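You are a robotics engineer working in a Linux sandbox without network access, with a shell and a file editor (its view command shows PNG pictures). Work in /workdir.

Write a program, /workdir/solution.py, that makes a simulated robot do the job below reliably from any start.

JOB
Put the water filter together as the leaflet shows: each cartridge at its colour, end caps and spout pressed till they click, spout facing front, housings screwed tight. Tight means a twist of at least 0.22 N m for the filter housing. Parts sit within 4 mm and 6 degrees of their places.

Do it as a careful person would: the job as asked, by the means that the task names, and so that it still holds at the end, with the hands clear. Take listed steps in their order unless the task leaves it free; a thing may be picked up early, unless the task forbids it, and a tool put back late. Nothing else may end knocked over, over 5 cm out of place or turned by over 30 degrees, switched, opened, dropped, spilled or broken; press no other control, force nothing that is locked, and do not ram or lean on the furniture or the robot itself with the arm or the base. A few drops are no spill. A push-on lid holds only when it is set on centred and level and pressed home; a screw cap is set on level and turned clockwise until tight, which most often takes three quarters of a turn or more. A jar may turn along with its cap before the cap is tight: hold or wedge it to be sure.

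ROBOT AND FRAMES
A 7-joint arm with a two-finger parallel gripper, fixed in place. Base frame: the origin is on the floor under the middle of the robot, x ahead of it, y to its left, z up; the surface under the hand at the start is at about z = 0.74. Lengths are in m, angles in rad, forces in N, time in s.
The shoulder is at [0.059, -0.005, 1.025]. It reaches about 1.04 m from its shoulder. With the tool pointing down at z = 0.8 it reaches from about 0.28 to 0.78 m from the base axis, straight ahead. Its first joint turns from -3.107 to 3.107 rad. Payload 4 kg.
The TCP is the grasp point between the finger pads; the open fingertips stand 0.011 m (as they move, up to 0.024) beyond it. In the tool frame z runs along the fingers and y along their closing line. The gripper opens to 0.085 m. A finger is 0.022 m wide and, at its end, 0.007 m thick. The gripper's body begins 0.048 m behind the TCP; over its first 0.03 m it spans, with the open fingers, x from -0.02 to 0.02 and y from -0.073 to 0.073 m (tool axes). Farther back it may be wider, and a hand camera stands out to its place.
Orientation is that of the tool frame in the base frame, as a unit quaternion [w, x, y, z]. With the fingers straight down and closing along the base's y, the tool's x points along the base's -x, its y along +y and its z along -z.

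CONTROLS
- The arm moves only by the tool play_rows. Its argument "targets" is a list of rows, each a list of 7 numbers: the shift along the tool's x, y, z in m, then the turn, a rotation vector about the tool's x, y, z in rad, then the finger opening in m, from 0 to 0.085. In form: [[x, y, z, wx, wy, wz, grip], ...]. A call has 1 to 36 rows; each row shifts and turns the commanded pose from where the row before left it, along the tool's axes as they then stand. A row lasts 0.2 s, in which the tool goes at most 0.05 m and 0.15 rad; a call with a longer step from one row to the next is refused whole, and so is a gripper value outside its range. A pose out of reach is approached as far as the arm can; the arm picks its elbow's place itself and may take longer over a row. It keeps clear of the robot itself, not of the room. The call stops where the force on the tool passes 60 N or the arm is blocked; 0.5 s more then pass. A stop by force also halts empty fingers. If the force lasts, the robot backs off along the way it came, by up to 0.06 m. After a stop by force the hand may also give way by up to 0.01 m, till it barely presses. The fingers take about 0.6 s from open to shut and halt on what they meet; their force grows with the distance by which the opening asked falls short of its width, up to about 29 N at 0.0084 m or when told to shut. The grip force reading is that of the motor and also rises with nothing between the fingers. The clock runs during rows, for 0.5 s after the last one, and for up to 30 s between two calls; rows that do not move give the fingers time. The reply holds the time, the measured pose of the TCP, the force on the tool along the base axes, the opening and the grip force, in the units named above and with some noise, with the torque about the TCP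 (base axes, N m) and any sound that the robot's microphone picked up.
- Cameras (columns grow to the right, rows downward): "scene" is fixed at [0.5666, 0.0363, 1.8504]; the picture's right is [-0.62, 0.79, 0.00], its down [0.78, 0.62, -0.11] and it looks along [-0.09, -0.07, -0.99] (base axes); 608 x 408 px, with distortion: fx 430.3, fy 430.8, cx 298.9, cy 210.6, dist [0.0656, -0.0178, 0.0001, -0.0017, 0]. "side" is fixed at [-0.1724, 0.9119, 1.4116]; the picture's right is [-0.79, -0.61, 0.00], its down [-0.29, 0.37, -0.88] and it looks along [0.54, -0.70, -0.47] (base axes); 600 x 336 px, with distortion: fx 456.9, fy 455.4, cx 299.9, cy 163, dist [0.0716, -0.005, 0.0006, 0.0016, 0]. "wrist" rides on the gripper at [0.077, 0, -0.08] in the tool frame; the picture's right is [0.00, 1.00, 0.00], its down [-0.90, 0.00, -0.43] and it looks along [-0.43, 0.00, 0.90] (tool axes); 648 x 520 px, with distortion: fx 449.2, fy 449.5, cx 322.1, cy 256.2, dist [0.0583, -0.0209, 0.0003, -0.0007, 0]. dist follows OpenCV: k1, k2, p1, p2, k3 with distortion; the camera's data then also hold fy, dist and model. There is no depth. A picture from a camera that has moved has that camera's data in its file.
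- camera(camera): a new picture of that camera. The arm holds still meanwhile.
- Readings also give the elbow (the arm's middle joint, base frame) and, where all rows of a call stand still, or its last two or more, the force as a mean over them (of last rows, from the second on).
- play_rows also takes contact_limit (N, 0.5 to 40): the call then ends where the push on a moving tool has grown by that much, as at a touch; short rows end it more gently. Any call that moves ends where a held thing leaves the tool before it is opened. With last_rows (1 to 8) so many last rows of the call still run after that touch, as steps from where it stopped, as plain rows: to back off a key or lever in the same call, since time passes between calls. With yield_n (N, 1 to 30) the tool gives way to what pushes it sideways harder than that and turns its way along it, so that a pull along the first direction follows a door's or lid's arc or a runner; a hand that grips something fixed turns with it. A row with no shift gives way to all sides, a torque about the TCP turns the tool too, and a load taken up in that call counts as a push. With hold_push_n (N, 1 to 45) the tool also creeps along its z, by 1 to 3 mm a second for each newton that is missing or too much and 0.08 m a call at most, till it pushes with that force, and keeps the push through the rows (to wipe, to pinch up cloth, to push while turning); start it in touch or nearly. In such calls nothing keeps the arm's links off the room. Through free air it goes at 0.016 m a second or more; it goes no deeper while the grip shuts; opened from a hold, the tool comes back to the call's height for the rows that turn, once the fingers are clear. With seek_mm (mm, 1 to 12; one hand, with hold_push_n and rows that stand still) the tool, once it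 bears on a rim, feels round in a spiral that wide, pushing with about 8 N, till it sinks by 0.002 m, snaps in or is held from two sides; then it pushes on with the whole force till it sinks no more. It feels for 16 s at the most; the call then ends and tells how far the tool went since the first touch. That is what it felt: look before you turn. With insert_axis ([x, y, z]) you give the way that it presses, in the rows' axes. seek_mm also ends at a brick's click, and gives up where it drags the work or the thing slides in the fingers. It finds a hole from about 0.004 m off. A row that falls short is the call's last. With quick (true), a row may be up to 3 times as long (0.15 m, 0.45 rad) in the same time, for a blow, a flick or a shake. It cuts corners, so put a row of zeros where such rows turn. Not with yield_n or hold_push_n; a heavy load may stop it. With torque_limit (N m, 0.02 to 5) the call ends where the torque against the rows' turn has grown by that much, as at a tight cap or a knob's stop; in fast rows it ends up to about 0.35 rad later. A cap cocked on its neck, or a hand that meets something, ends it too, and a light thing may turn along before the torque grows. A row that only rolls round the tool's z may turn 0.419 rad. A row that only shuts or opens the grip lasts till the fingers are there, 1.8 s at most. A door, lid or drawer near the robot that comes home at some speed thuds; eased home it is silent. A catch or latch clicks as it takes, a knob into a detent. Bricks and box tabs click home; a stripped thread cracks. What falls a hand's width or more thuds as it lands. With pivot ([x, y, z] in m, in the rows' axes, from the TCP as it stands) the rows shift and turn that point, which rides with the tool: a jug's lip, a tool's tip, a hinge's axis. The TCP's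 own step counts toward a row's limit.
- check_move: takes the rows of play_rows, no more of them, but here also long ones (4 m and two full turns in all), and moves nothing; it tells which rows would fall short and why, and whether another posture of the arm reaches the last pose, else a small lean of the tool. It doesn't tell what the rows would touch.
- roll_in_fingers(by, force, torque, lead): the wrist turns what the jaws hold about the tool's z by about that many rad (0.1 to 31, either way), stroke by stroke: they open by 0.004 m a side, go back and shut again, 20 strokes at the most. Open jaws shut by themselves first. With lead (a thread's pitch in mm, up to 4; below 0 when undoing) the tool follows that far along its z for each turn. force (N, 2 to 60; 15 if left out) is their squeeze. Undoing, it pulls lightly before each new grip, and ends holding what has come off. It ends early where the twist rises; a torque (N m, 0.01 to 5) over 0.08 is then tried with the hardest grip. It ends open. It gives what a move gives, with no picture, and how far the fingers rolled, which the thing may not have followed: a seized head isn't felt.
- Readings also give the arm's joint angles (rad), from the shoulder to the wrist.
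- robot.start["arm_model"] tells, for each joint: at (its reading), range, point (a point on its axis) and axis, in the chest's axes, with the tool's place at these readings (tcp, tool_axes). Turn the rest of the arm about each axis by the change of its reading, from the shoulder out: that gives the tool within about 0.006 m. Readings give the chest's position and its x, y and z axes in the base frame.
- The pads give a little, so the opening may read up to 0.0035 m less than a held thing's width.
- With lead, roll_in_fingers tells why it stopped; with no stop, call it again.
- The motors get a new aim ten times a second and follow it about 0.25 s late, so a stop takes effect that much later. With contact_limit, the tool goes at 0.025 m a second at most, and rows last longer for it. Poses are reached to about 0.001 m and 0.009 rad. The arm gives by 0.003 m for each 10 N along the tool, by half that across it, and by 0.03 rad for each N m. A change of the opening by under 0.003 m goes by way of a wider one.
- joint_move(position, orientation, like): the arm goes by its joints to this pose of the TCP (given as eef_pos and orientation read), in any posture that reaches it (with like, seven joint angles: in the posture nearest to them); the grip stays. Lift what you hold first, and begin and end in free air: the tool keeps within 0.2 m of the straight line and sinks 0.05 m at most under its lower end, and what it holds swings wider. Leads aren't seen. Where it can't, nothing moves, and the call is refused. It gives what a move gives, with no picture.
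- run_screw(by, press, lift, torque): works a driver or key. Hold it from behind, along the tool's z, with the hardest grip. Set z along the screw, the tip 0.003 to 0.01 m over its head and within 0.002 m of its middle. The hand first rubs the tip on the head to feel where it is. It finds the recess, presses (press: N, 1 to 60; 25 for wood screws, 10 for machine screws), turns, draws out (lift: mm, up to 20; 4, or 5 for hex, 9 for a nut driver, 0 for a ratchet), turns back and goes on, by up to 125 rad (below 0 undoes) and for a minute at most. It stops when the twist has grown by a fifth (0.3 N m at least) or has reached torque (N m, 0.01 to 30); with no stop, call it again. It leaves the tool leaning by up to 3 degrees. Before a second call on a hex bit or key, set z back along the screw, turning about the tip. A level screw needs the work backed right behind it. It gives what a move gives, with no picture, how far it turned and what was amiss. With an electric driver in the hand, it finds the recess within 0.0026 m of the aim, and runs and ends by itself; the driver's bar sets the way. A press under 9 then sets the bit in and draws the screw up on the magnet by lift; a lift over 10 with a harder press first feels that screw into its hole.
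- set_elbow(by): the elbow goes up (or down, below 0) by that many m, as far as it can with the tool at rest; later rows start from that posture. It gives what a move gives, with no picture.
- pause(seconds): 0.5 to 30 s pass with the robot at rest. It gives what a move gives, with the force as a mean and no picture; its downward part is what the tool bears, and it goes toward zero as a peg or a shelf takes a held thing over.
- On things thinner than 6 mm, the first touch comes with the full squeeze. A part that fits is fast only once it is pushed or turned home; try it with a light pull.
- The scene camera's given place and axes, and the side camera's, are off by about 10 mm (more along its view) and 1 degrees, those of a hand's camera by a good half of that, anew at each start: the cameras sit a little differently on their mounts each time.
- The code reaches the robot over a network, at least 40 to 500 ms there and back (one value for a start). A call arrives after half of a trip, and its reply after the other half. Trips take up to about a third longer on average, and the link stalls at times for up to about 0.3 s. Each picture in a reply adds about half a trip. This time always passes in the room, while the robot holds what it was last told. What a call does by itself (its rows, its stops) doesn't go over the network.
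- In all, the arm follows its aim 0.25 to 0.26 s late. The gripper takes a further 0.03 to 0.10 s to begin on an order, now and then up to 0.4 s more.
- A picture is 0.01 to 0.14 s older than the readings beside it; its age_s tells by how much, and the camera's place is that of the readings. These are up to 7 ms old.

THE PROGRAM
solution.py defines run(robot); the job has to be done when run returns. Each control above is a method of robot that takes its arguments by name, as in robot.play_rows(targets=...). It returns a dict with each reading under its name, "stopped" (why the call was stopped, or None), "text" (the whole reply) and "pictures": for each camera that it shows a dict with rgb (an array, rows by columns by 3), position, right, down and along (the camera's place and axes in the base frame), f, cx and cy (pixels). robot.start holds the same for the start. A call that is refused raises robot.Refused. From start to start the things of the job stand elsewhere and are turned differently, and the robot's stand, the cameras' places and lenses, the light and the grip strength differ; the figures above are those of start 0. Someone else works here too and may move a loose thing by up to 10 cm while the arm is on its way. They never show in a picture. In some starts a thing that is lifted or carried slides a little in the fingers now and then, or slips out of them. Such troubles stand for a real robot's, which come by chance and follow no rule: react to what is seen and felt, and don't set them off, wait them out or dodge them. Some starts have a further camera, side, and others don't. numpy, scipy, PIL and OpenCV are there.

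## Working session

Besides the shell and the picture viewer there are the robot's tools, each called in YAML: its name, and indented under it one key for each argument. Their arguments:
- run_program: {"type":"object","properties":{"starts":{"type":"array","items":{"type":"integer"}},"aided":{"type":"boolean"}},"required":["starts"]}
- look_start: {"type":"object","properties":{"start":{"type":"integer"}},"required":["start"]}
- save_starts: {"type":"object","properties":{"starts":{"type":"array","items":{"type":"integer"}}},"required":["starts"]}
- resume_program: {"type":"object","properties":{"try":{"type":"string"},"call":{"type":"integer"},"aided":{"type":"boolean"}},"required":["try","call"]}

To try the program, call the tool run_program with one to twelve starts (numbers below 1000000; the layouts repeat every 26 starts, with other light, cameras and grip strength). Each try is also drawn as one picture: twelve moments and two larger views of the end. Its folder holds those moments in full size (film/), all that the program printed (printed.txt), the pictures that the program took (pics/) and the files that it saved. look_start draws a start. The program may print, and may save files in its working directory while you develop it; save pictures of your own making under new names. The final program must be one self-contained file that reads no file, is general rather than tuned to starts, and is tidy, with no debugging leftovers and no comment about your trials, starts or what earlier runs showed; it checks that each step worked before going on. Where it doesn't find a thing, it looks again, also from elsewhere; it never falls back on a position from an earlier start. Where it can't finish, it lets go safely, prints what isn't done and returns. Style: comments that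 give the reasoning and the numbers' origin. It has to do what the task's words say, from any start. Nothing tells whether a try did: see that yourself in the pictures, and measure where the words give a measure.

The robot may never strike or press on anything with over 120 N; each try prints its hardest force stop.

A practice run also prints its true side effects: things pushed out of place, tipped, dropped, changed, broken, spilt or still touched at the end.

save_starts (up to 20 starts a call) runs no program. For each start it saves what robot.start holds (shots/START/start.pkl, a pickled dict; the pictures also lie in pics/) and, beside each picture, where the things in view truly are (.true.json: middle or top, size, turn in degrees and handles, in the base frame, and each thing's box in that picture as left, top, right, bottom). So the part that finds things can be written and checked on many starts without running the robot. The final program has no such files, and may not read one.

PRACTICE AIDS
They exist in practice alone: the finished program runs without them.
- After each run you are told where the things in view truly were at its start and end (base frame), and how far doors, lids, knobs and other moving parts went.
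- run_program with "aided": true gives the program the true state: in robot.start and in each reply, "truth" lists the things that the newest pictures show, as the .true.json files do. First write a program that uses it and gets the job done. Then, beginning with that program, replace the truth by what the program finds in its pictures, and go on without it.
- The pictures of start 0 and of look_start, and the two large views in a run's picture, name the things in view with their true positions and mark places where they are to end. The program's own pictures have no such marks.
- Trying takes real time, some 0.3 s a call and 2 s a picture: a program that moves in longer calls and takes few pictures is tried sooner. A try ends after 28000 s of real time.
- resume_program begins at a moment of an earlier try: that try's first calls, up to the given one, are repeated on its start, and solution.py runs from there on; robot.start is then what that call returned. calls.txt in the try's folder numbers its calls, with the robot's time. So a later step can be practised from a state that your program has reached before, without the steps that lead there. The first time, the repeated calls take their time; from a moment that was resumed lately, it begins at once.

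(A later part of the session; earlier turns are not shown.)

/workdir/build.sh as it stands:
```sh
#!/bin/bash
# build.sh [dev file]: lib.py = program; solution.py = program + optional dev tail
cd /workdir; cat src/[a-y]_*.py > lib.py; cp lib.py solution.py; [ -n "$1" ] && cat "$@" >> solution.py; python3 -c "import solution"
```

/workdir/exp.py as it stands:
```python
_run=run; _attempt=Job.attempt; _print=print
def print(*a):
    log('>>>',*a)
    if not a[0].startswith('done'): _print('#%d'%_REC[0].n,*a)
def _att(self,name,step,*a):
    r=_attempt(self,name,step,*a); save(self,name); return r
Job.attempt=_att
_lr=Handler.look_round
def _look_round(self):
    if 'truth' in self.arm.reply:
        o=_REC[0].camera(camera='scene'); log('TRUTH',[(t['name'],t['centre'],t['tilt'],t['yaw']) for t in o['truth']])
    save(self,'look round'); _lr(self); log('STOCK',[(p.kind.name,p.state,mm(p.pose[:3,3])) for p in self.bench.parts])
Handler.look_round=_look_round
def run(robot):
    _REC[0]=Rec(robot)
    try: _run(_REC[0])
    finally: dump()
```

```bash
cd /workdir && cat src/d_room.py src/e_arm.py
```

```text
# ---------------------------------------------------------------- reach and clearance

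@dataclass
class Solid:
    """A box or an upright cylinder, in its own frame, that the hand has to keep clear of."""
    frame: np.ndarray
    half: np.ndarray
    round: bool = False
    floor: bool = False         # parts stand on it, so fingertips do come near it

    def distance(self, points):
        q = abs(carry(inverse(self.frame), points))
        out = q - self.half
        if self.round:
            out = np.stack([np.hypot(q[..., 0], q[..., 1]) - self.half[0], out[..., 2]], -1)
        return np.linalg.norm(np.maximum(out, 0), axis=-1) + np.minimum(out.max(-1), 0)

    def corners(self):
        x, y, z = self.half
        return carry(self.frame, rings([(x, -z), (x, z)], 16) if self.round else lattice([-x, x], [-y, y], [-z, z]))


def box(frame, xs, ys, zs, floor=False):
    spans = np.array([xs, ys, zs], float)
    return Solid(frame @ pose(spans.mean(1)), np.ptp(spans, axis=1) / 2, floor=floor)


def post(frame, radius, z0, z1, floor=False):
    return Solid(frame @ pose([0, 0, (z0 + z1) / 2]), np.array([radius, radius, (z1 - z0) / 2]), True, floor)


def part_solids(kind, frame):
    if kind is SPOUT:
        return [post(frame, COLLAR_RADIUS, 0, BOW_LEVEL),
                box(frame, (-0.006, 2 * BOW_RADIUS + 0.006), (-0.008, 0.008), (BOW_LEVEL - 0.02, kind.height))]
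    return [post(frame, kind.radius, 0, kind.height)]


def clearances(tools, points, solids, floor_gain=1):
    """For each tool pose, the least distance from the tool's points to the solids."""
    tools = np.asarray(tools)
    spots = points @ tools[:, :3, :3].transpose(0, 2, 1) + tools[:, None, :3, 3]
    return np.min([s.distance(spots).min(1) * (floor_gain if s.floor else 1) for s in solids], 0)


# The arm's upper arm, forearm, and wrist to TCP, from the joint points of its model.
SHOULDER, UPPER_ARM, FOREARM, WRIST = np.array([0.06, 0.0, 1.025]), 0.4208, 0.3144, 0.3096
NEAREST, FARTHEST = 0.29, 0.722         # shoulder to wrist: short of folded (0.244) and of straight (0.735)
ELBOW_UP = [0.0, 0.4, 0.0, 1.3, 0.0, 1.4, 0.0]      # the posture used throughout: last joint in mid range


def bearing(place):
    return heading(place - SHOULDER)


def hand_axes(yaw, tilt):
    """Fingers down, the camera's side towards yaw, and the fingers leant that way by tilt."""
    return rot_z(yaw) @ rot([0, -tilt, 0]) @ np.diag([1.0, -1, -1])


def strain(tool):
    """How near a pose takes the arm to its limits, with the elbow up: 0 is easy, over 1 is too far."""
    x, y, z = tool[:3, :3].T
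    to_wrist = tool[:3, 3] - WRIST * z - SHOULDER
    span, along = np.linalg.norm(to_wrist), unit(to_wrist)
    elbow_along = (UPPER_ARM ** 2 - FOREARM ** 2 + span ** 2) / (2 * span)
    elbow_up = np.sqrt(max(UPPER_ARM ** 2 - elbow_along ** 2, 0))
    forearm = unit(along * (span - elbow_along) - unit(UP - along * along[2]) * elbow_up)
    bend = np.arccos(np.clip(forearm @ z, -1, 1))               # limit 2.04; at 0 the wrist flips
    roll = abs(np.arctan2(forearm @ y, forearm @ x))            # limit 3.05; the elbow's own swing adds to it
    return max(0.0, (span - 0.68) / (FARTHEST + 0.001 - 0.68), (0.36 - span) / (0.36 - NEAREST + 0.001),
               (bend - 1.7) / 0.25, (0.6 - bend) / 0.35, (roll - 1.2) / 1.1)


def within_reach(tool):
    """The pose, drawn in towards the shoulder or pushed away from it as far as the arm needs."""
    to_wrist = tool[:3, 3] - WRIST * tool[:3, 2] - SHOULDER
    span = np.linalg.norm(to_wrist)
    level = unit(to_wrist * [1, 1, 0]) * np.sqrt(max(np.clip(span, NEAREST, FARTHEST) ** 2 - to_wrist[2] ** 2, 0))
    return pose(level - to_wrist * [1, 1, 0]) @ tool


def straight(a, b, shares):
    turn = rotvec(a[:3, :3].T @ b[:3, :3])
    return [pose(a[:3, 3] + s * (b - a)[:3, 3], a[:3, :3] @ rot(s * turn)) for s in shares]


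def swing(a, b, shares):
    """Poses from a to b on an arc round the shoulder, with the hand turning through its middle position."""
    def split(tool):
        around = bearing(tool[:3, 3])
        local = pose(axes=rot_z(-around)) @ pose(-SHOULDER) @ tool
        yaw = heading(np.cross(UP, local[:3, 1]))
        return np.array([around, yaw]), pose(local[:3, 3], rot_z(-yaw) @ local[:3, :3])

    (angles_a, local_a), (angles_b, local_b) = split(a), split(b)
    poses = []
    for s, local in zip(shares, straight(local_a, local_b, shares)):
        around, yaw = angles_a + s * (angles_b - angles_a)
        poses.append(pose(SHOULDER, rot_z(around)) @ pose(local[:3, 3], rot_z(yaw) @ local[:3, :3]))
    return poses


def eased(a, b, step, turn_step=0.1):
    """Shares of the way from a to b, one a row, that start and end slowly."""
    shift, turn = separation(a, b)
    count = int(np.ceil(1.5 * max(shift / step, turn / turn_step, 0.1)))
    s = np.arange(1, count + 1) / count
    return s * s * (3 - 2 * s)


def route(start, goal, points, solids, widened):
    """The two corners of the lowest way up, across and down that keeps the tool's points clear.

    The way across keeps 15 mm from the widened solids. The ways up and down may come as near as
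    4 mm, or as near as their ends are anyway.
    """
    least = np.minimum(clearances([start, goal], points, solids) - 0.002, 0.004)
    shares = np.linspace(0, 1, 25)
    for level in np.arange(min(start[2, 3], goal[2, 3]), 1.3, 0.015):
        a, b = (within_reach(raised(end, max(0, level - end[2, 3]))) for end in (start, goal))
        if (clearances([within_reach(p) for p in swing(a, b, shares)], points, widened).min() > 0.015
                and clearances(straight(start, a, shares[::3]), points, solids).min() > least[0]
                and clearances(straight(goal, b, shares[::3]), points, solids).min() > least[1]):
            return a, b
    raise Trouble("there is no clear way for the hand")


def camera_pose(point, distance, yaw, tilt):
    """The tool pose from which the hand camera looks straight at a point; yaw counts from the point's bearing."""
    axes = hand_axes(bearing(point) + yaw, tilt)
    return pose(point - axes @ (CAMERA[:3, 3] + distance * CAMERA[:3, 2]), axes)


def overview_pose(around, out):
    """Looking straight down on the table at this bearing and this far out from the shoulder."""
    return camera_pose(np.r_[SHOULDER[:2], TABLE] + rot_z(around) @ [out, 0, 0], 0.59, 0, 25 * DEG)


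def grip_spot(kind):
    """The spout is taken by the top of its bow: the fingers then don't hide its collar from the camera."""
    return np.array([BOW_RADIUS if kind is SPOUT else 0, 0, kind.grip_level])


def grip_pose(kind, yaw, tilt, floor):
    """Where the tool is, in an upright part's frame, when it holds the part with its tips above floor."""
    axes, tip = hand_axes(yaw, tilt), fingertip(kind.grip_width)
    tool = pose(grip_spot(kind) - axes[:, 2] * (tip - kind.grip_inset), axes)
    return raised(tool, max(0, floor - tip_level(tool, kind.grip_width)))


def tip_level(tool, opening):
    """The height of the fingertips' lowest corner."""
    return carry(tool, lattice([-PAD_HALF, PAD_HALF], [-opening / 2, opening / 2], [fingertip(opening)]))[:, 2].min()


def backed_off(kind, frame, tool):
    """The tool drawn back along its fingers till they are 10 mm over the part."""
    top = carry(frame, skin(kind))[:, 2].max()
    return tool @ pose([0, 0, max(top + 0.01 - tip_level(tool, kind.grip_width), 0) / tool[2, 2]])


def awkwardness(kind, frame, tool, opening, lift, solids):
    """A cost for holding a part at this frame, lifting it, and coming or going with open fingers."""
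    above, back = raised(tool, lift), backed_off(kind, frame, tool)
    effort = max(strain(tool), strain(above), strain(back))
    if effort > 1:
        return np.inf
    points = np.vstack([hand_skin(opening), hand_skin(kind.grip_width)])      # closing fingers grow longer
    gap = clearances([above, *straight(tool, back, [0, 0.33, 0.67, 1])], points, solids, floor_gain=8).min()
    if gap < 0.002:
        return np.inf
    return effort ** 2 + 3 * ramp(gap, 0.02, 0) ** 2 + 0.05 * abs(wrap(heading(tool[:, 0]) - bearing(tool[:3, 3])))


# ---------------------------------------------------------------- the arm

class Arm:
    """Moves in absolute poses, and pictures of the hand camera.

    Rows count from the commanded pose, and the joints stick some 0.5 mm to either side of it. Correcting
    from the readings would only hunt to and fro, so the commanded pose is kept track of instead.
    """

    def __init__(self, robot):
        self.robot, self.reply = robot, robot.start
        self.aim = self.reading         # the commanded pose, in the readings' terms
        self.bias = np.eye(4)           # from a pose as read to the pose that the camera tells
        self.opening = OPEN             # as last ordered
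        self.mount = np.zeros(6)        # shift and turn of the camera from its nominal seat
        self.wood = None
        self.clicks = 0                 # how many replies have told of a snap so far

    @property
    def reading(self):
        w, x, y, z = self.reply["orientation"]
        return pose(self.reply["eef_pos"], Rotation.from_quat([x, y, z, w]).as_matrix())

    @property
    def tool(self):
        return self.reading @ self.bias

    @property
    def ordered(self):
        return self.aim @ self.bias

    @property
    def width(self):
        return self.reply["width"]

    @property
    def joints(self):
        return self.reply["joint angles"]

    def call(self, control, **arguments):
        """Use one of the robot's controls; gives why it stopped, if it did."""
        try:
            self.reply = getattr(self.robot, control)(**arguments)
        except self.robot.Refused as refusal:
            raise Trouble(f"{control} was refused: {refusal}") from None
        self.clicks += bool(re.search("heard:.*(snap|click)", self.reply["text"]))
        return self.reply["stopped"]

    def follow(self, poses, **options):
        """Play a row for each pose, or more where one would be too long; gives why that stopped, if it did."""
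        way = [self.aim]
        for goal in (p @ inverse(self.bias) for p in poses):
            shift, turn = separation(way[-1], goal)
            count = int(max(shift / 0.048, turn / 0.145)) + 1
            way += straight(way[-1], goal, np.arange(1, count + 1) / count)
        for first in range(0, len(way) - 1, 36):
            chain = way[first:first + 37]
            steps = [inverse(a) @ b for a, b in zip(chain, chain[1:])]
            rows = [[*map(float, step[:3, 3]), *map(float, rotvec(step[:3, :3])), float(self.opening)] for step in steps]
            stopped = self.call("play_rows", targets=rows, **options)
            self.aim = chain[-1]
            if "out of reach" in self.reply["text"]:
                self.aim = self.reading
                raise Trouble("a pose was out of the arm's reach")
            if stopped:
                # After a stop the commanded pose lies on the rows' line, as far along as the tool got.
                line = [p for a, b in zip(chain, chain[1:]) for p in straight(a, b, np.linspace(0, 1, 16))]
                self.aim = min(line, key=lambda p: np.dot(separation(p, self.reading), [1, 0.05]))
                return stopped
        return None

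    def move(self, goal, step=0.035, path=straight):
        """Go through free air, by at most this step a row."""
        start = self.ordered
        stopped = self.follow([within_reach(p) for p in path(start, goal, eased(start, goal, step))])
        if stopped:
            raise Trouble(f"a move was stopped: {stopped}")
        # In free air the readings scatter round the commanded pose; a large gap means that a control has moved it.
        gap = np.dot(separation(self.aim, self.reading), [1, 0.15])
        self.aim, = straight(self.aim, self.reading, [1 if gap > 0.005 else 0.2])

    def feel(self, goal, limit):
        """Go straight at 15 mm a second, till the push has grown by the limit; tells whether it did."""
        start = self.ordered
        count = int(separation(start, goal)[0] / 0.003) + 1
        return bool(self.follow(straight(start, goal, np.arange(1, count + 1) / count), contact_limit=limit))

    def hold_still(self):
        self.follow([self.ordered])

    def set_fingers(self, opening):
        self.opening = min(opening, OPEN)
        self.hold_still()

    def wind_wrist(self, angle):
        """Roll about the fingers' own axis till the last joint reads about this angle, and set the elbow up again."""
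        start, roll = self.ordered, self.joints[6] - angle
        self.follow([start @ pose(axes=rot_z(roll * share)) for share in (0.25, 0.5, 0.75, 1)])
        self.raise_elbow()

    def raise_elbow(self):
        """The elbow drifts aside as the wrist rolls, which takes the wrist's joints towards their ends."""
        if abs(self.joints[2]) > 0.6:
            self.call("set_elbow", by=0.2)
            self.aim = self.reading

    def take_posture(self, goal):
        x, y, z, w = Rotation.from_matrix(goal[:3, :3]).as_quat().tolist()
        like = [bearing(goal[:3, 3]), *ELBOW_UP[1:]]
        stopped = self.call("joint_move", position=goal[:3, 3].tolist(), orientation=[w, x, y, z], like=like)
        self.aim = self.reading if stopped else goal

    def look(self):
        picture = self.robot.camera(camera="wrist")["pictures"]["wrist"]
        view = View(picture, self.width, self.mount, self.wood)
        self.bias = inverse(self.reading) @ view.tool
        return view
```

```bash
cd /workdir && cat src/f_bench.py
```

```text
# ---------------------------------------------------------------- what stands where

GOOD_FIT = 0.45         # a part in its place has over half of its visible outline on edges
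NEEDED = {GASKET: 3, CAP: 3, HOUSING: 3, SPOUT: 1, **{kind: 1 for kind in CARTRIDGES.values()}}


@dataclass(eq=False)
class Part:
    kind: Kind
    pose: np.ndarray
    state: str = "loose"        # or "held", or "fitted"


class Bench:
    """The places of the base, the parts and the other things, as last seen."""

    def __init__(self):
        self.base = self.leaflet = self.block = self.rest = None
        self.parts = []

    @property
    def table(self):
        return TABLE if self.base is None else self.base[2, 3] - PLATE_THICK

    def loose(self, kind=None):
        return [p for p in self.parts if p.state == "loose" and kind in (None, p.kind)]

    def missing(self, kind):
        return NEEDED[kind] - sum(p.kind is kind for p in self.parts)

    def socket(self, colour):
        return self.base @ pose([SOCKET_X[colour], 0, 0])

    def port(self):
        """Where the spout belongs: its bow points to the labelled front."""
        return self.base @ pose([PORT_X, 0, PORT_HEIGHT], rot_z(-np.pi / 2))

    def in_port(self, part):
        return part.kind is SPOUT and apart(part.pose, self.port()) < 0.01

    def sheet(self):
        return box(self.leaflet @ pose(axes=rot([0, np.arctan2(SHEET_BACK, SHEET_HEIGHT), 0])), (-0.005, 0.02),
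                   (-SHEET_HALF - 0.005, SHEET_HALF + 0.005), (0, np.hypot(SHEET_BACK, SHEET_HEIGHT) + 0.005))

    def plate(self):
        return box(self.base, PLATE_X, PLATE_Y, (-PLATE_THICK, 0), floor=True)

    def board(self):
        x, y = REST_HALF
        return box(self.rest, (-x, x), (-y, y), (0, REST_BOARD), floor=True)

    def solids(self, without=(), spare=0.0):
        """Everything to keep clear of; loose parts are widened by spare."""
        solids = [box(pose([0, 0, self.table]), (-2, 2), (-2, 2), (-1, 0), floor=True)]
        if self.base is not None:
            solids += [self.plate(), post(self.port(), PORT_RADIUS, -PORT_HEIGHT, 0, floor=True)]
            solids += [post(self.socket(colour), NECK_RADIUS, 0, NECK_HEIGHT, floor=True) for colour in SOCKET_X]
        if self.leaflet is not None:
            solids += [self.sheet(), box(self.leaflet, (SHEET_BACK, SHEET_FOOT), (-SHEET_HALF, SHEET_HALF), (0, SHEET_HEIGHT))]
        if self.block is not None:
            solids.append(box(self.block, BLOCK_X, BLOCK_Y, (0, BLOCK_HEIGHT), floor=True))
        if self.rest is not None:
            solids.append(self.board())
            solids += [box(self.rest @ pose([i * REST_PITCH, 0, 0]), (-RAILS_HALF, RAILS_HALF), (-REST_HALF[1], REST_HALF[1]),
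                           (0, REST_HEIGHT), floor=True) for i in (-1, 0, 1)]
        for part in self.parts:
            if part not in without and part.state != "held":
                for solid in part_solids(part.kind, part.pose):
                    solid.half[:2] += spare if part.state == "loose" else 0
                    solids.append(solid)
        return solids

    def bodies(self, parts):
        return [solid.corners() for part in parts for solid in part_solids(part.kind, part.pose)]

    def blockers(self, views, place, colour, without=()):
        """The bodies that would spoil an outline at this place: those before it, and those of its colour."""
        def spoils(part):
            middle = carry(part.pose, [0, 0, part.kind.height / 2])
            before = any(np.linalg.norm(middle - v.place) < np.linalg.norm(place - v.place) for v in views)
            return before or part.kind.colour == colour or part.state == "held"

        return self.bodies([part for part in self.parts if part not in without and spoils(part)])

    # The base

    def fit_base(self, views, start, spread, reach, mount=None):
        empty = all(p.state == "loose" for p in self.parts)
        return fit_outlines(views, base_pieces(empty), start, [spread, spread, spread if mount is not None else 0, 0, 0, 5 * spread],
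                            reach, blockers=self.bodies(self.parts), mount=mount)

    def move_base(self, base):
        """The base stands loose on the table; what is on it goes along."""
        for part in self.parts:
            if part.state == "fitted" or self.in_port(part):
                part.pose = base @ inverse(self.base) @ part.pose
        self.base = base

    def check_base(self, views):
        """Tells whether the base is still in its place. One picture errs by 0.5 mm, so only more counts as a shift."""
        fit = self.fit_base(views, self.base, 0.002, 0.004)
        if fit.quality > 0.75 and np.dot(separation(fit.pose, self.base), [1, 0.1]) > 0.0012:
            self.move_base(fit.pose)
        return fit.quality > 0.6 or fit.seen < 0.1

    def find_base(self, views):
        """Its outline fits either way round, so both are tried: the labels and sockets decide."""
        (score, rough), = search(views, base_probes(), self.table + PLATE_THICK, np.arange(0, 360, 3) * DEG)
        view = min(views, key=lambda v: np.linalg.norm(v.project(rough[:3, 3]) - v.centre))
        fits = [self.fit_base([view], start, 0.01, 0.008) for start in (rough, rough @ pose([sum(PLATE_X), 0, 0], rot_z(np.pi)))]
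        best = max(fits, key=lambda fit: fit.quality)
        return best.pose if score > 0.5 and best.quality > GOOD_FIT else None

    # The other things. In the search a true pattern scores about twice as much as the best look-alike.

    def covers(self):
        """What hides the table, or could be taken for a part on it."""
        solids = [self.plate()] + ([] if self.leaflet is None else [self.sheet()])
        return [solid.corners() for solid in solids] + self.bodies(p for p in self.parts if p.state != "loose")

    def find_leaflet(self, views):
        (score, place), = search(views, leaflet_probes(), self.table, np.arange(-60, 61, 3) * DEG, blockers=[self.plate().corners()])
        if score > 0.6:
            self.leaflet = place

    def find_rest(self, views):
        (score, place), = search(views, rest_probes(), self.table, np.arange(0, 180, 2) * DEG, blockers=self.covers())
        if score > 0.4:
            self.rest = place

    def fit_block(self, views, start, spread):
        blockers = self.blockers(views, start[:3, 3], "pale", without=self.loose(SPOUT))
        return fit_outlines(views, BLOCK_PIECES, start, [spread, spread, 0, 0, 0, 15 * spread], spread, blockers=blockers)

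    def find_block(self, views):
        """The spout is found by the block that it stands in, whose edges show far better than chrome."""
        probes = block_probes() + [(colour, weight, points + UP * BLOCK_HEIGHT) for colour, weight, points in spout_probes()]
        found = search(views, probes, self.table, np.arange(0, 360, 4) * DEG, blockers=self.covers(), count=3, gap=0.1)
        fits = [(score, self.fit_block(views, rough, 0.008)) for score, rough in found]
        score, fit = max(fits, key=lambda entry: entry[0] + 2 * entry[1].quality)
        if score > 0.8 and fit.quality > GOOD_FIT and self.missing(SPOUT):
            self.block = fit.pose
            self.parts.append(Part(SPOUT, self.spout_in_block()))

    def spout_in_block(self):
        return raised(self.block, BLOCK_HEIGHT) @ pose(axes=rot([0, LEAN_IN_BLOCK, 0]))

    def fit_standing(self, views, kind, start, spread=0.004, rise=0.0, without=()):
        blockers = self.blockers(views, carry(start, [0, 0, kind.height / 2]), kind.colour, without)
        return fit_outlines(views, part_pieces(kind), start, [spread, spread, rise, 0, 0, 0], spread, blockers=blockers)

    def find_standing(self, views, kind):
        """Add the missing parts of a kind that stand on the table, or lie on the gaskets' rest."""
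        found = []
        for level in (0, REST_HEIGHT) if kind is GASKET and self.rest is not None else (0,):
            for score, rough in search(views, part_probes(kind), self.table + level, blockers=self.covers(), count=self.missing(kind) + 3):
                on_rest = self.rest is not None and self.board().distance(np.r_[rough[:2, 3], self.table]) < 0.005
                if on_rest == bool(level):
                    fit = self.fit_standing(views, kind, rough, 0.006)
                    found.append((score + fit.quality, fit.pose))
        for worth, place in sorted(found, key=lambda entry: -entry[0]):
            # Score and fit add up to about 1.4 or more for a true part, and to under 1 for shadows and the like.
            if worth > 1.15 and self.missing(kind) and all(apart(place, p.pose) > 0.8 * (kind.radius + p.kind.radius)
                                                            for p in self.parts if p.state != "held"):
                self.parts.append(Part(kind, place))

    def take_stock(self, views):
        """Find the loose things anew; tells whether every part is accounted for."""
        self.parts = [p for p in self.parts if p.state != "loose" or self.in_port(p)]
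        self.find_leaflet(views)
        self.find_rest(views)
        for kind in NEEDED:
            if self.missing(kind):
                self.find_block(views) if kind is SPOUT else self.find_standing(views, kind)
        return not any(self.missing(kind) for kind in NEEDED)

    def refit(self, part, view):
        """Fit a loose part near where it was last seen, as (the fit, the part's pose by it)."""
        if self.in_port(part):
            return self.fit_base([view], self.base, 0.002, 0.004), part.pose
        if part.kind is SPOUT:
            fit = self.fit_block([view], self.block, 0.005)
            return fit, fit.pose @ inverse(self.block) @ part.pose
        fit = self.fit_standing([view], part.kind, part.pose, 0.005, without=[part])
        return fit, fit.pose
```

```bash
cd /workdir && cat src/g_job.py
```

```text
# ---------------------------------------------------------------- handling

ALL_ROUND = np.arange(0, 360, 15) * DEG
MOVED_BY_OTHERS = 0.1


def approach_opening(kind):
    return min(kind.grip_width + 0.02, OPEN)


def any_way_round(seat):
    """The poses that a round part may take in its seat, as (extra cost, pose)."""
    return [(0, seat @ pose(axes=rot_z(yaw))) for yaw in ALL_ROUND]


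class Handler:
    """Gets about, finds the parts, picks them up and lets them go."""

    def __init__(self, robot):
        self.arm, self.bench = Arm(robot), Bench()
        self.part = None                # what the fingers hold,
        self.held = None                # its pose in the tool frame,
        self.seen_as = None             # where the camera makes it out to be, in its own frame,
        self.taken_from = None          # and where it stood
        self.fresh = True               # nothing has been handled since all things were last seen

    # Getting about

    def travel(self, goal, spare=0.0, descend=True):
        arm, bench = self.arm, self.bench
        points = hand_skin(arm.opening if self.part is None else self.part.kind.grip_width)
        if self.part:
            points = np.vstack([points, carry(self.held, skin(self.part.kind))])
        a, b = route(arm.ordered, goal, points, bench.solids(), bench.solids(spare=spare))
        for corner, path in ((a, straight), (b, swing), (goal, straight))[:3 if descend else 2]:
            if np.dot(separation(corner, arm.ordered), [1, 0.1]) > 0.001:
                arm.move(corner, path=path)
                if path is swing:
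                    arm.raise_elbow()

    def look(self):
        view = self.arm.look()
        if self.part:
            self.part.pose = view.tool @ self.held
        return view

    def look_at(self, point, distance, yaw, tilt):
        """A picture from as near this viewpoint as the arm can get with room to spare."""
        solids = self.bench.solids(spare=0.03)
        options = [(abs(y - yaw) + 2 * abs(t - tilt) + 6 * (d - distance), camera_pose(point, d, y, t))
                   for d in distance + np.arange(0, 0.2, 0.04) for y in yaw + np.arange(-60, 61, 15) * DEG
                   for t in tilt + np.arange(-20, 31, 10) * DEG]
        for _, tool in sorted(options, key=lambda option: option[0]):
            if strain(tool) < 0.8 and clearances([tool], hand_skin(OPEN), solids)[0] > 0.03:
                self.travel(tool, MOVED_BY_OTHERS)
                self.arm.hold_still()
                return self.look()
        raise Trouble("there is no place to look from")

    def overview(self, bearings, out=0.6):
        """Pictures straight down from 0.59 m over the table: each spans 0.85 by 0.68 m."""
        views = []
        for around in bearings:
            self.travel(within_reach(overview_pose(around * DEG, out)))
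            views.append(self.look())
        return views

    # Finding everything

    def set_out(self):
        arm, bench = self.arm, self.bench
        arm.move(raised(arm.ordered, max(0.02, 1.12 - arm.tool[2, 3])))
        arm.take_posture(overview_pose(0, 0.6))
        views = self.overview([0])
        arm.wood = views[0].wood
        views += self.overview([-35, 35])
        bench.base = bench.find_base(views)
        if bench.base is None:
            views += self.overview([20, -20], 0.45)
            bench.base = bench.find_base(views)
        if bench.base is None:
            raise Trouble("the base was not found")
        # Only these two stand high enough to be in the way of the calibration.
        bench.find_leaflet(views)
        bench.find_block(views)
        self.calibrate(views)
        self.take_stock(views)

    def calibrate(self, overviews):
        """The camera sits some 7 mm and 0.6 degrees off its nominal seat; views of the base from all round tell how."""
        arm, bench = self.arm, self.bench
        middle = carry(bench.base, [sum(PLATE_X) / 2, 0, 0])
        views = [self.look_at(middle, distance, yaw * DEG, tilt * DEG)
                 for distance, yaw, tilt in ((0.3, 75, 20), (0.3, 0, 45), (0.24, 0, 5), (0.3, -75, 20))]
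        fit = bench.fit_base(views + overviews[:1], bench.base, 0.01, 0.015, mount=arm.mount)
        if fit.quality < 0.75:
            raise Trouble("the camera could not be calibrated on the base")
        arm.mount, bench.base = fit.mount, fit.pose
        for view in overviews:
            view.set_mount(arm.mount)

    def take_stock(self, views):
        if not self.bench.take_stock(views):
            self.bench.take_stock(views + self.overview([55, 18, -18, -55], 0.5) + self.overview([-25, 25], 0.7))
        self.fresh = True

    def look_round(self):
        """Something is not as it was: go up and find everything anew."""
        arm, bench = self.arm, self.bench
        if self.part is None:
            arm.opening = OPEN
        views = self.overview([-35, 0, 35] if bearing(arm.tool[:3, 3]) < 0 else [35, 0, -35])
        if not bench.check_base(views):
            base = bench.find_base(views)
            if base is None:
                raise Trouble("the base was not found again")
            bench.move_base(base)
            middle = carry(base, [sum(PLATE_X) / 2, 0, 0])
            bench.check_base([self.look_at(middle, 0.4, yaw * DEG, 20 * DEG) for yaw in (-60, 60)])
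        self.take_stock(views)

    def look_before_reaching(self, target):
        """Correct a part's place from a new picture, and make sure that those round it have not moved."""
        bench, view = self.bench, self.look()
        for part in bench.loose():
            if part is target or not self.fresh and apart(part.pose, target.pose) < 2 * MOVED_BY_OTHERS:
                fit, place = bench.refit(part, view)
                if fit.quality < GOOD_FIT if part is target else fit.seen > 0.6 and fit.quality < 0.3:
                    raise Trouble(f"the {part.kind.name} is not where it was")
                if part is target:
                    if part.kind is SPOUT and not bench.in_port(part):
                        bench.block = fit.pose
                    part.pose = place

    # Picking up

    def best_release(self, part, seats, held, lift):
        """The one of a part's possible poses in its seat that suits the arm best, as (cost, pose)."""
        bench, kind = self.bench, part.kind
        solids = bench.solids([part] + [p for p in bench.parts if p.state == "fitted" and apart(p.pose, seats[0][1]) < 0.02])
        return min(((extra + awkwardness(kind, frame, frame @ inverse(held), kind.grip_width + 0.01, lift, solids), frame)
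                    for extra, frame in seats), key=lambda option: option[0])

    def best_grip(self, part, seats, lift):
        """The tool's pose in the part's frame. The part stays upright, so one tilt serves both ends."""
        kind, bench = part.kind, self.bench
        solids = bench.solids([part])
        floor = max(kind.tip_floor, bench.table + 0.001 - part.pose[2, 3])
        # A round part can be turned to suit any grip, so only its easiest one of each tilt is followed up.
        groups = [[0], [np.pi]] if kind is SPOUT else [ALL_ROUND]
        best, best_cost = None, np.inf
        for tilt in sorted(np.arange(-40 if kind is SPOUT else 0, 56, 5) * DEG, key=abs):
            if 2 * tilt ** 2 > best_cost:
                break
            for yaws in groups:
                grips = [grip_pose(kind, yaw, tilt, floor) for yaw in yaws]
                costs = [awkwardness(kind, part.pose, part.pose @ grip, approach_opening(kind), 0.02, solids) for grip in grips]
                if min(costs) < best_cost:
                    grip = grips[np.argmin(costs)]
                    cost = min(costs) + 2 * tilt ** 2 + self.best_release(part, seats, inverse(grip), lift)[0]
                    if cost < best_cost:
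                        best, best_cost = grip, cost
        if best is None:
            raise Trouble(f"the hand can't get at the {kind.name}")
        return best

    def pick(self, kind, seats, lift):
        """Take up the nearest part of a kind, with a grip that will also do at its seat."""
        arm = self.arm
        if not self.bench.loose(kind):
            raise Trouble(f"no {kind.name} was found")
        part = min(self.bench.loose(kind), key=lambda p: np.linalg.norm(p.pose[:3, 3] - SHOULDER))
        grip = self.best_grip(part, seats, lift)

        def before():
            return backed_off(kind, part.pose, part.pose @ grip)

        arm.opening = approach_opening(kind)
        self.travel(before(), MOVED_BY_OTHERS, descend=False)
        self.look_before_reaching(part)
        for _ in range(3):
            if np.dot(separation(arm.ordered, before()), [1, 0.05]) < 0.003:
                break
            self.travel(before())
            self.look_before_reaching(part)
        self.fresh = False
        if arm.feel(part.pose @ grip, 4):
            raise Trouble(f"the fingers met something on the way to the {kind.name}")
        arm.set_fingers(0)
        if abs(arm.width - kind.grip_width) > 0.004:
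            width = arm.width
            arm.set_fingers(approach_opening(kind))
            raise Trouble(f"the fingers closed to {width * 1000:.0f} mm on the {kind.name}")
        # The closing fingers have centred the part between them.
        self.part, self.held, self.taken_from, part.state = part, inverse(arm.tool) @ part.pose, part.pose, "held"
        self.held[1, 3] = 0
        # A fit errs by up to 1.5 mm along the line of sight. It is taken now, while the part's place is known, to cancel that.
        view = self.look()
        fit = self.fit_held(view, view.tool @ self.held)
        self.seen_as = inverse(view.tool @ self.held) @ fit.pose
        if fit.quality < GOOD_FIT or kind is SPOUT or np.linalg.norm(self.seen_as[:3, 3]) > 0.0025:
            self.seen_as = np.eye(4)
        arm.move(raised(arm.ordered, 0.02), 0.01)

    def fit_held(self, view, start):
        """The pads leave a part free only in their own plane. The spout's collar tells how it swings, but not how deep."""
        kind = self.part.kind
        spread = [0, 0, 0, 0.02, 0.03, 0] if kind is SPOUT else [0.002, 0.0003, 0.003, 0, 0.03, 0]
        return fit_outlines([view], part_pieces(kind), start, spread, 0.003, view.tool[:3, :3], pivot=grip_spot(kind))

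    def gripping(self):
        return self.part is not None and abs(self.arm.width - self.part.kind.grip_width) < 0.005

    def check_hold(self, view, least=0.001):
        """See whether the part has slid in the fingers, by more than the least that counts."""
        kind = self.part.kind
        if not self.gripping():
            raise Trouble(f"the {kind.name} has left the fingers")
        start = view.tool @ self.held @ self.seen_as
        fit = self.fit_held(view, start)
        if fit.quality < 0.7 and kind is not SPOUT:
            # It may have slid farther than one fit reaches.
            others = [self.fit_held(view, pose(view.tool[:3, :3] @ shift) @ start)
                      for shift in ([0, 0, 0.006], [0, 0, 0.012], [0.005, 0, 0], [-0.005, 0, 0])]
            fit = max([fit] + [other for other in others if other.quality > fit.quality + 0.1], key=lambda f: f.quality)
        if fit.quality > GOOD_FIT and np.dot(separation(start, fit.pose), [1, 0.01]) > least:
            self.held = inverse(view.tool) @ fit.pose @ inverse(self.seen_as)
            self.part.pose = view.tool @ self.held

    # Setting down

    def line_up(self, seats, lift):
        """Hold the part this high over its seat, check both, and give the pose that it is to take there."""
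        bench = self.bench
        cost, frame = self.best_release(self.part, seats, self.held, lift)
        if cost == np.inf:
            raise Trouble(f"the hand can't set the {self.part.kind.name} down as it holds it")
        self.travel(raised(frame, lift) @ inverse(self.held), MOVED_BY_OTHERS)
        view, base = self.look(), bench.base
        self.check_hold(view)
        if not bench.check_base([view]):
            raise Trouble("the base is not where it was")
        return bench.base @ inverse(base) @ frame

    def lower(self, frame, entry, limit, done):
        """Lower the part to this pose, into an opening that begins entry above it; gives the pose aimed at last.

        done tells from the part's height over that pose whether it went in. A part that has landed on
        the rim is lifted and tried again a little to one side. The play is about 1.2 mm, so steps of
        1.5 mm miss nothing. Errors are largest along the camera's side of the hand, which comes first.
        """
        arm = self.arm
        along = unit(np.cross(UP, (frame @ inverse(self.held))[:3, 1]))
        for a, b in ((0, 0), (0, 0), (1, 0), (-1, 0), (0, 1), (0, -1), (2, 0), (-2, 0), (3, 0), (-3, 0)):
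            aim = pose(0.0015 * (a * along + b * np.cross(UP, along))) @ frame
            arm.move(raised(aim, entry + 0.004) @ inverse(self.held), 0.005)
            arm.feel(raised(aim, -0.004) @ inverse(self.held), limit)
            if not self.gripping():
                raise Trouble(f"the {self.part.kind.name} has left the fingers")
            if done((arm.tool @ self.held)[2, 3] - frame[2, 3]):
                return aim
            arm.move(raised(aim, entry + 0.006) @ inverse(self.held), 0.01)
            self.check_hold(self.look(), 0.0005)
        raise Trouble(f"the {self.part.kind.name} did not go in")

    def let_go(self, frame, state):
        arm, part = self.arm, self.part
        part.pose, part.state, self.part = frame, state, None
        arm.set_fingers(part.kind.grip_width + 0.01)
        arm.move(backed_off(part.kind, frame, arm.ordered), 0.015)
        return part

    def put_back(self):
        """Return the held part to where it was taken from."""
        part = self.part
        _, frame = self.best_release(part, [(0, self.taken_from)] if part.kind is SPOUT else any_way_round(self.taken_from), self.held, 0.03)
        self.travel(raised(frame, 0.03) @ inverse(self.held), MOVED_BY_OTHERS)
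        self.arm.feel(raised(frame, -0.01) @ inverse(self.held), 3)
        self.let_go(frame, "loose")

    def stand_clear(self):
        """Go straight up, which frees open fingers and a held part alike."""
        arm = self.arm
        arm.aim = arm.reading
        if self.part and not self.gripping():
            self.bench.parts.remove(self.part)
            self.part = None
        if self.part is None:
            arm.set_fingers(arm.width + 0.005)
        arm.move(raised(arm.ordered, max(0.02, 1.06 - arm.tool[2, 3])), 0.02)
        arm.wind_wrist(np.clip(arm.joints[6], -1.5, 1.5))
```

```bash
cd /workdir && cat src/h_steps.py
```

```text
# ---------------------------------------------------------------- the leaflet's steps

TIGHT = 0.35            # N m: well over the 0.22 asked for, and under the 0.5 at which the base begins to slide
TRIES = 5


class Job(Handler):
    def __init__(self, robot):
        super().__init__(robot)
        self.fitted = {}                # by kind and socket

    def bring(self, kind, seats, lift):
        if self.part is None:
            self.pick(kind, seats, lift)
        return self.line_up(seats, lift)

    def confirm(self, part, seat):
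        """Make sure from a picture, and if need be from two more, that a released part sits in its seat."""
        bench, kind = self.bench, part.kind
        middle = carry(seat, [0, 0, kind.height / 2])
        for more in ((), (-50, 50)):
            views = [self.look_at(middle, 0.25, yaw * DEG, 10 * DEG) for yaw in more] or [self.look()]
            fit = bench.fit_standing(views, kind, seat, 0.003, rise=0.002, without=[part])
            if fit.quality > GOOD_FIT and apart(fit.pose, seat) < 0.003 and abs(fit.pose[2, 3] - seat[2, 3]) < 0.003:
                part.pose = raised(fit.pose, seat[2, 3] - fit.pose[2, 3])
                return
        bench.parts.remove(part)
        raise Trouble(f"the {kind.name} does not sit in its place")

    def fit_gasket(self, colour):
        # The fingertips reach under the ring, so it is let go that much over the plate, well down on the neck.
        drop = 0.0005 - GASKET.tip_floor
        frame = self.bring(GASKET, any_way_round(raised(self.bench.socket(colour), drop)), NECK_HEIGHT + 0.01)
        self.lower(frame, NECK_HEIGHT - drop, 3, lambda height: height < 0.006)
        seat = self.bench.socket(colour)
        self.confirm(self.let_go(seat, "fitted"), seat)

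    def fit_cartridge(self, colour):
        frame = self.bring(CARTRIDGES[colour], any_way_round(self.bench.socket(colour)), NECK_HEIGHT + 0.012)
        self.lower(frame, NECK_HEIGHT, 4, lambda height: height < 0.008)
        self.confirm(self.let_go(frame, "fitted"), self.bench.socket(colour))

    def press_home(self, frame, entry):
        """Lower a snap-in part till it clicks, which takes about 4 N; it gets up to 15 N if it is in but silent."""
        arm, before = self.arm, self.arm.clicks

        def clicked(height):
            for force in (8, 15):
                if arm.clicks == before and height < entry - 0.0035:
                    arm.feel(raised(arm.ordered, -0.008), force)
            return arm.clicks > before

        self.lower(frame, entry, 4, clicked)

    def fit_cap(self, colour):
        cartridge, = [p for p in self.bench.parts if p.kind is CARTRIDGES[colour]]
        entry = NIPPLE[-1][1] - CARTRIDGE_BODY
        frame = self.bring(CAP, any_way_round(raised(cartridge.pose, CARTRIDGE_BODY)), entry + 0.012)
        self.press_home(frame, entry)
        self.confirm(self.let_go(frame, "fitted"), frame)

    def fit_housing(self, colour):
        bench = self.bench
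        if not any(p.kind is HOUSING and p.state == "fitted" and apart(p.pose, bench.socket(colour)) < 0.01 for p in bench.parts):
            # It goes down over the capped cartridge and 4 mm over the neck, where the thread begins.
            entry = CARTRIDGE_BODY + CAP.height - THREAD_START
            frame = self.bring(HOUSING, any_way_round(raised(bench.socket(colour), THREAD_START)), entry + 0.01)
            self.lower(frame, entry, 4, lambda height: height < (NECK_HEIGHT - THREAD_START) / 2)
            self.let_go(frame, "fitted")
        self.screw_tight(next(p for p in bench.parts if p.kind is HOUSING and apart(p.pose, bench.socket(colour)) < 0.01), colour)

    def screw_tight(self, housing, colour):
        """Take the housing anew, upright and on its axis, and turn it down till the twist has twice stopped the wrist."""
        arm, bench = self.arm, self.bench
        socket = bench.socket(colour)
        standing = pose(np.r_[socket[:2, 3], housing.pose[2, 3]])
        # The strokes roll the last joint down by up to 2.7 rad, so they begin a little above its middle.
        grip = standing @ grip_pose(HOUSING, bearing(socket[:3, 3]) + 0.5, 0, 0)
        arm.opening = approach_opening(HOUSING)
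        self.travel(backed_off(HOUSING, standing, grip))
        if arm.feel(grip, 4):
            raise Trouble("the fingers met something on the way to the housing")
        # From its first touch the thread takes 3 turns; a stop with next to no turn before it confirms the one before.
        for _ in range(6):
            stopped = arm.call("roll_in_fingers", by=10, force=20, torque=TIGHT, lead=THREAD_PITCH * 1000)
            arm.aim, arm.opening = arm.reading, arm.width
            tight = bool(stopped) and "torque asked" in stopped and arm.reply["fingers rolled"] < 0.2
            if tight:
                break
            arm.wind_wrist(0.3)
        housing.pose = raised(socket, GASKET.height)
        arm.move(backed_off(HOUSING, standing, arm.ordered), 0.015)
        arm.wind_wrist(np.clip(arm.joints[6], -1, 1))
        if not tight:
            raise Trouble("the housing did not come tight")
        bench.check_base([self.look()])
        self.confirm(housing, raised(bench.socket(colour), GASKET.height))

    def fit_spout(self):
        """Once it has clicked the spout won't turn, but before that it can rest in the port.

        Where no grip serves both at the block and facing front, it is set there facing another way, and taken anew.
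        """
        arm, bench = self.arm, self.bench
        for _ in range(3):
            # Its bow may not point towards the housings, which lie at -90 degrees from the front.
            seats = [(0 if yaw == 0 else 4 + abs(yaw), bench.port() @ pose(axes=rot_z(yaw))) for yaw in np.arange(-45, 226, 15) * DEG]
            frame = self.bring(SPOUT, seats, PEG_LENGTH + 0.01)
            if separation(frame, bench.port())[1] < 5 * DEG:
                self.press_home(frame, PEG_LENGTH)
                turned = wrap(heading((arm.tool @ self.held)[:, 0]) - heading(bench.port()[:, 0]))
                self.let_go(bench.port(), "fitted")
                if abs(turned) > 6 * DEG:
                    raise Trouble(f"the spout clicked in {turned / DEG:.0f} degrees off the front")
                return
            # 10 mm up, even the 4 mm that lower() adds stay short of the catch.
            self.lower(raised(frame, 0.01), PEG_LENGTH - 0.01, 3, lambda height: height < 0.002)
            self.let_go(raised(frame, 0.0015) @ pose(axes=rot([0, LEAN_IN_PORT, 0])), "loose")
        raise Trouble("the spout could not be turned to the front")

    def attempt(self, name, step, *arguments):
        """Carry out a step; after any trouble, look round and take it up again."""
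        for tried in range(TRIES):
            try:
                if tried:
                    self.stand_clear()
                    if self.bench.parts:
                        self.look_round()
                step(*arguments)
                print(f"done: {name}")
                return True
            except Trouble as trouble:
                print(f"{name}: {trouble}")
        return False

    def finish(self):
        for action in (self.stand_clear, lambda: self.part and self.put_back(), self.stand_clear):
            try:
                action()
            except Trouble as trouble:
                print(f"on leaving: {trouble}")


def run(robot):
    job = Job(robot)
    steps = [("finding the parts", job.set_out)]
    for name, step in (("gasket", job.fit_gasket), ("cartridge", job.fit_cartridge), ("end cap", job.fit_cap), ("housing", job.fit_housing)):
        steps += [(f"{name} at the {colour} label", step, colour) for colour in SOCKET_X]
    steps.append(("spout", job.fit_spout))
    while steps and job.attempt(*steps[0]):
        steps.pop(0)
    job.finish()
    print("NOT done: " + ", ".join(step[0] for step in steps) if steps else "the filter is assembled")
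```

```bash
cd /workdir && ./build.sh dev.py exp.py && cat lg.sh && nproc && ls runs
```

```text
#!/bin/bash
# lg.sh run from to [width]
awk -v a=$2 -v b=$3 '/^#/{n=substr($1,2)+0} n>=a&&n<=b' runs/$1*/log.txt | grep -v "^   bias\| camera " | sed "s/ j=\[[^]]*\]//; s/ mean force:/ mF/; s/('targets', //; s/, /,/g; s/the force on the tool changed by.*as the tool got/TOUCH/" | cut -c1-${4:-700} | awk '/^   off/{printf " OFF %s",$2;next}{printf "\n%s",$0}'; echo
2
003_start1
004_start1
005_start1
006_start1
007_start1
008_start1
009_start1
010_start1
011_start1
012_start1
013_start1
014_start0
014_start10
014_start12
014_start15
014_start18
014_start2
014_start22
014_start24
014_start3
014_start5
014_start7
014_start9
```

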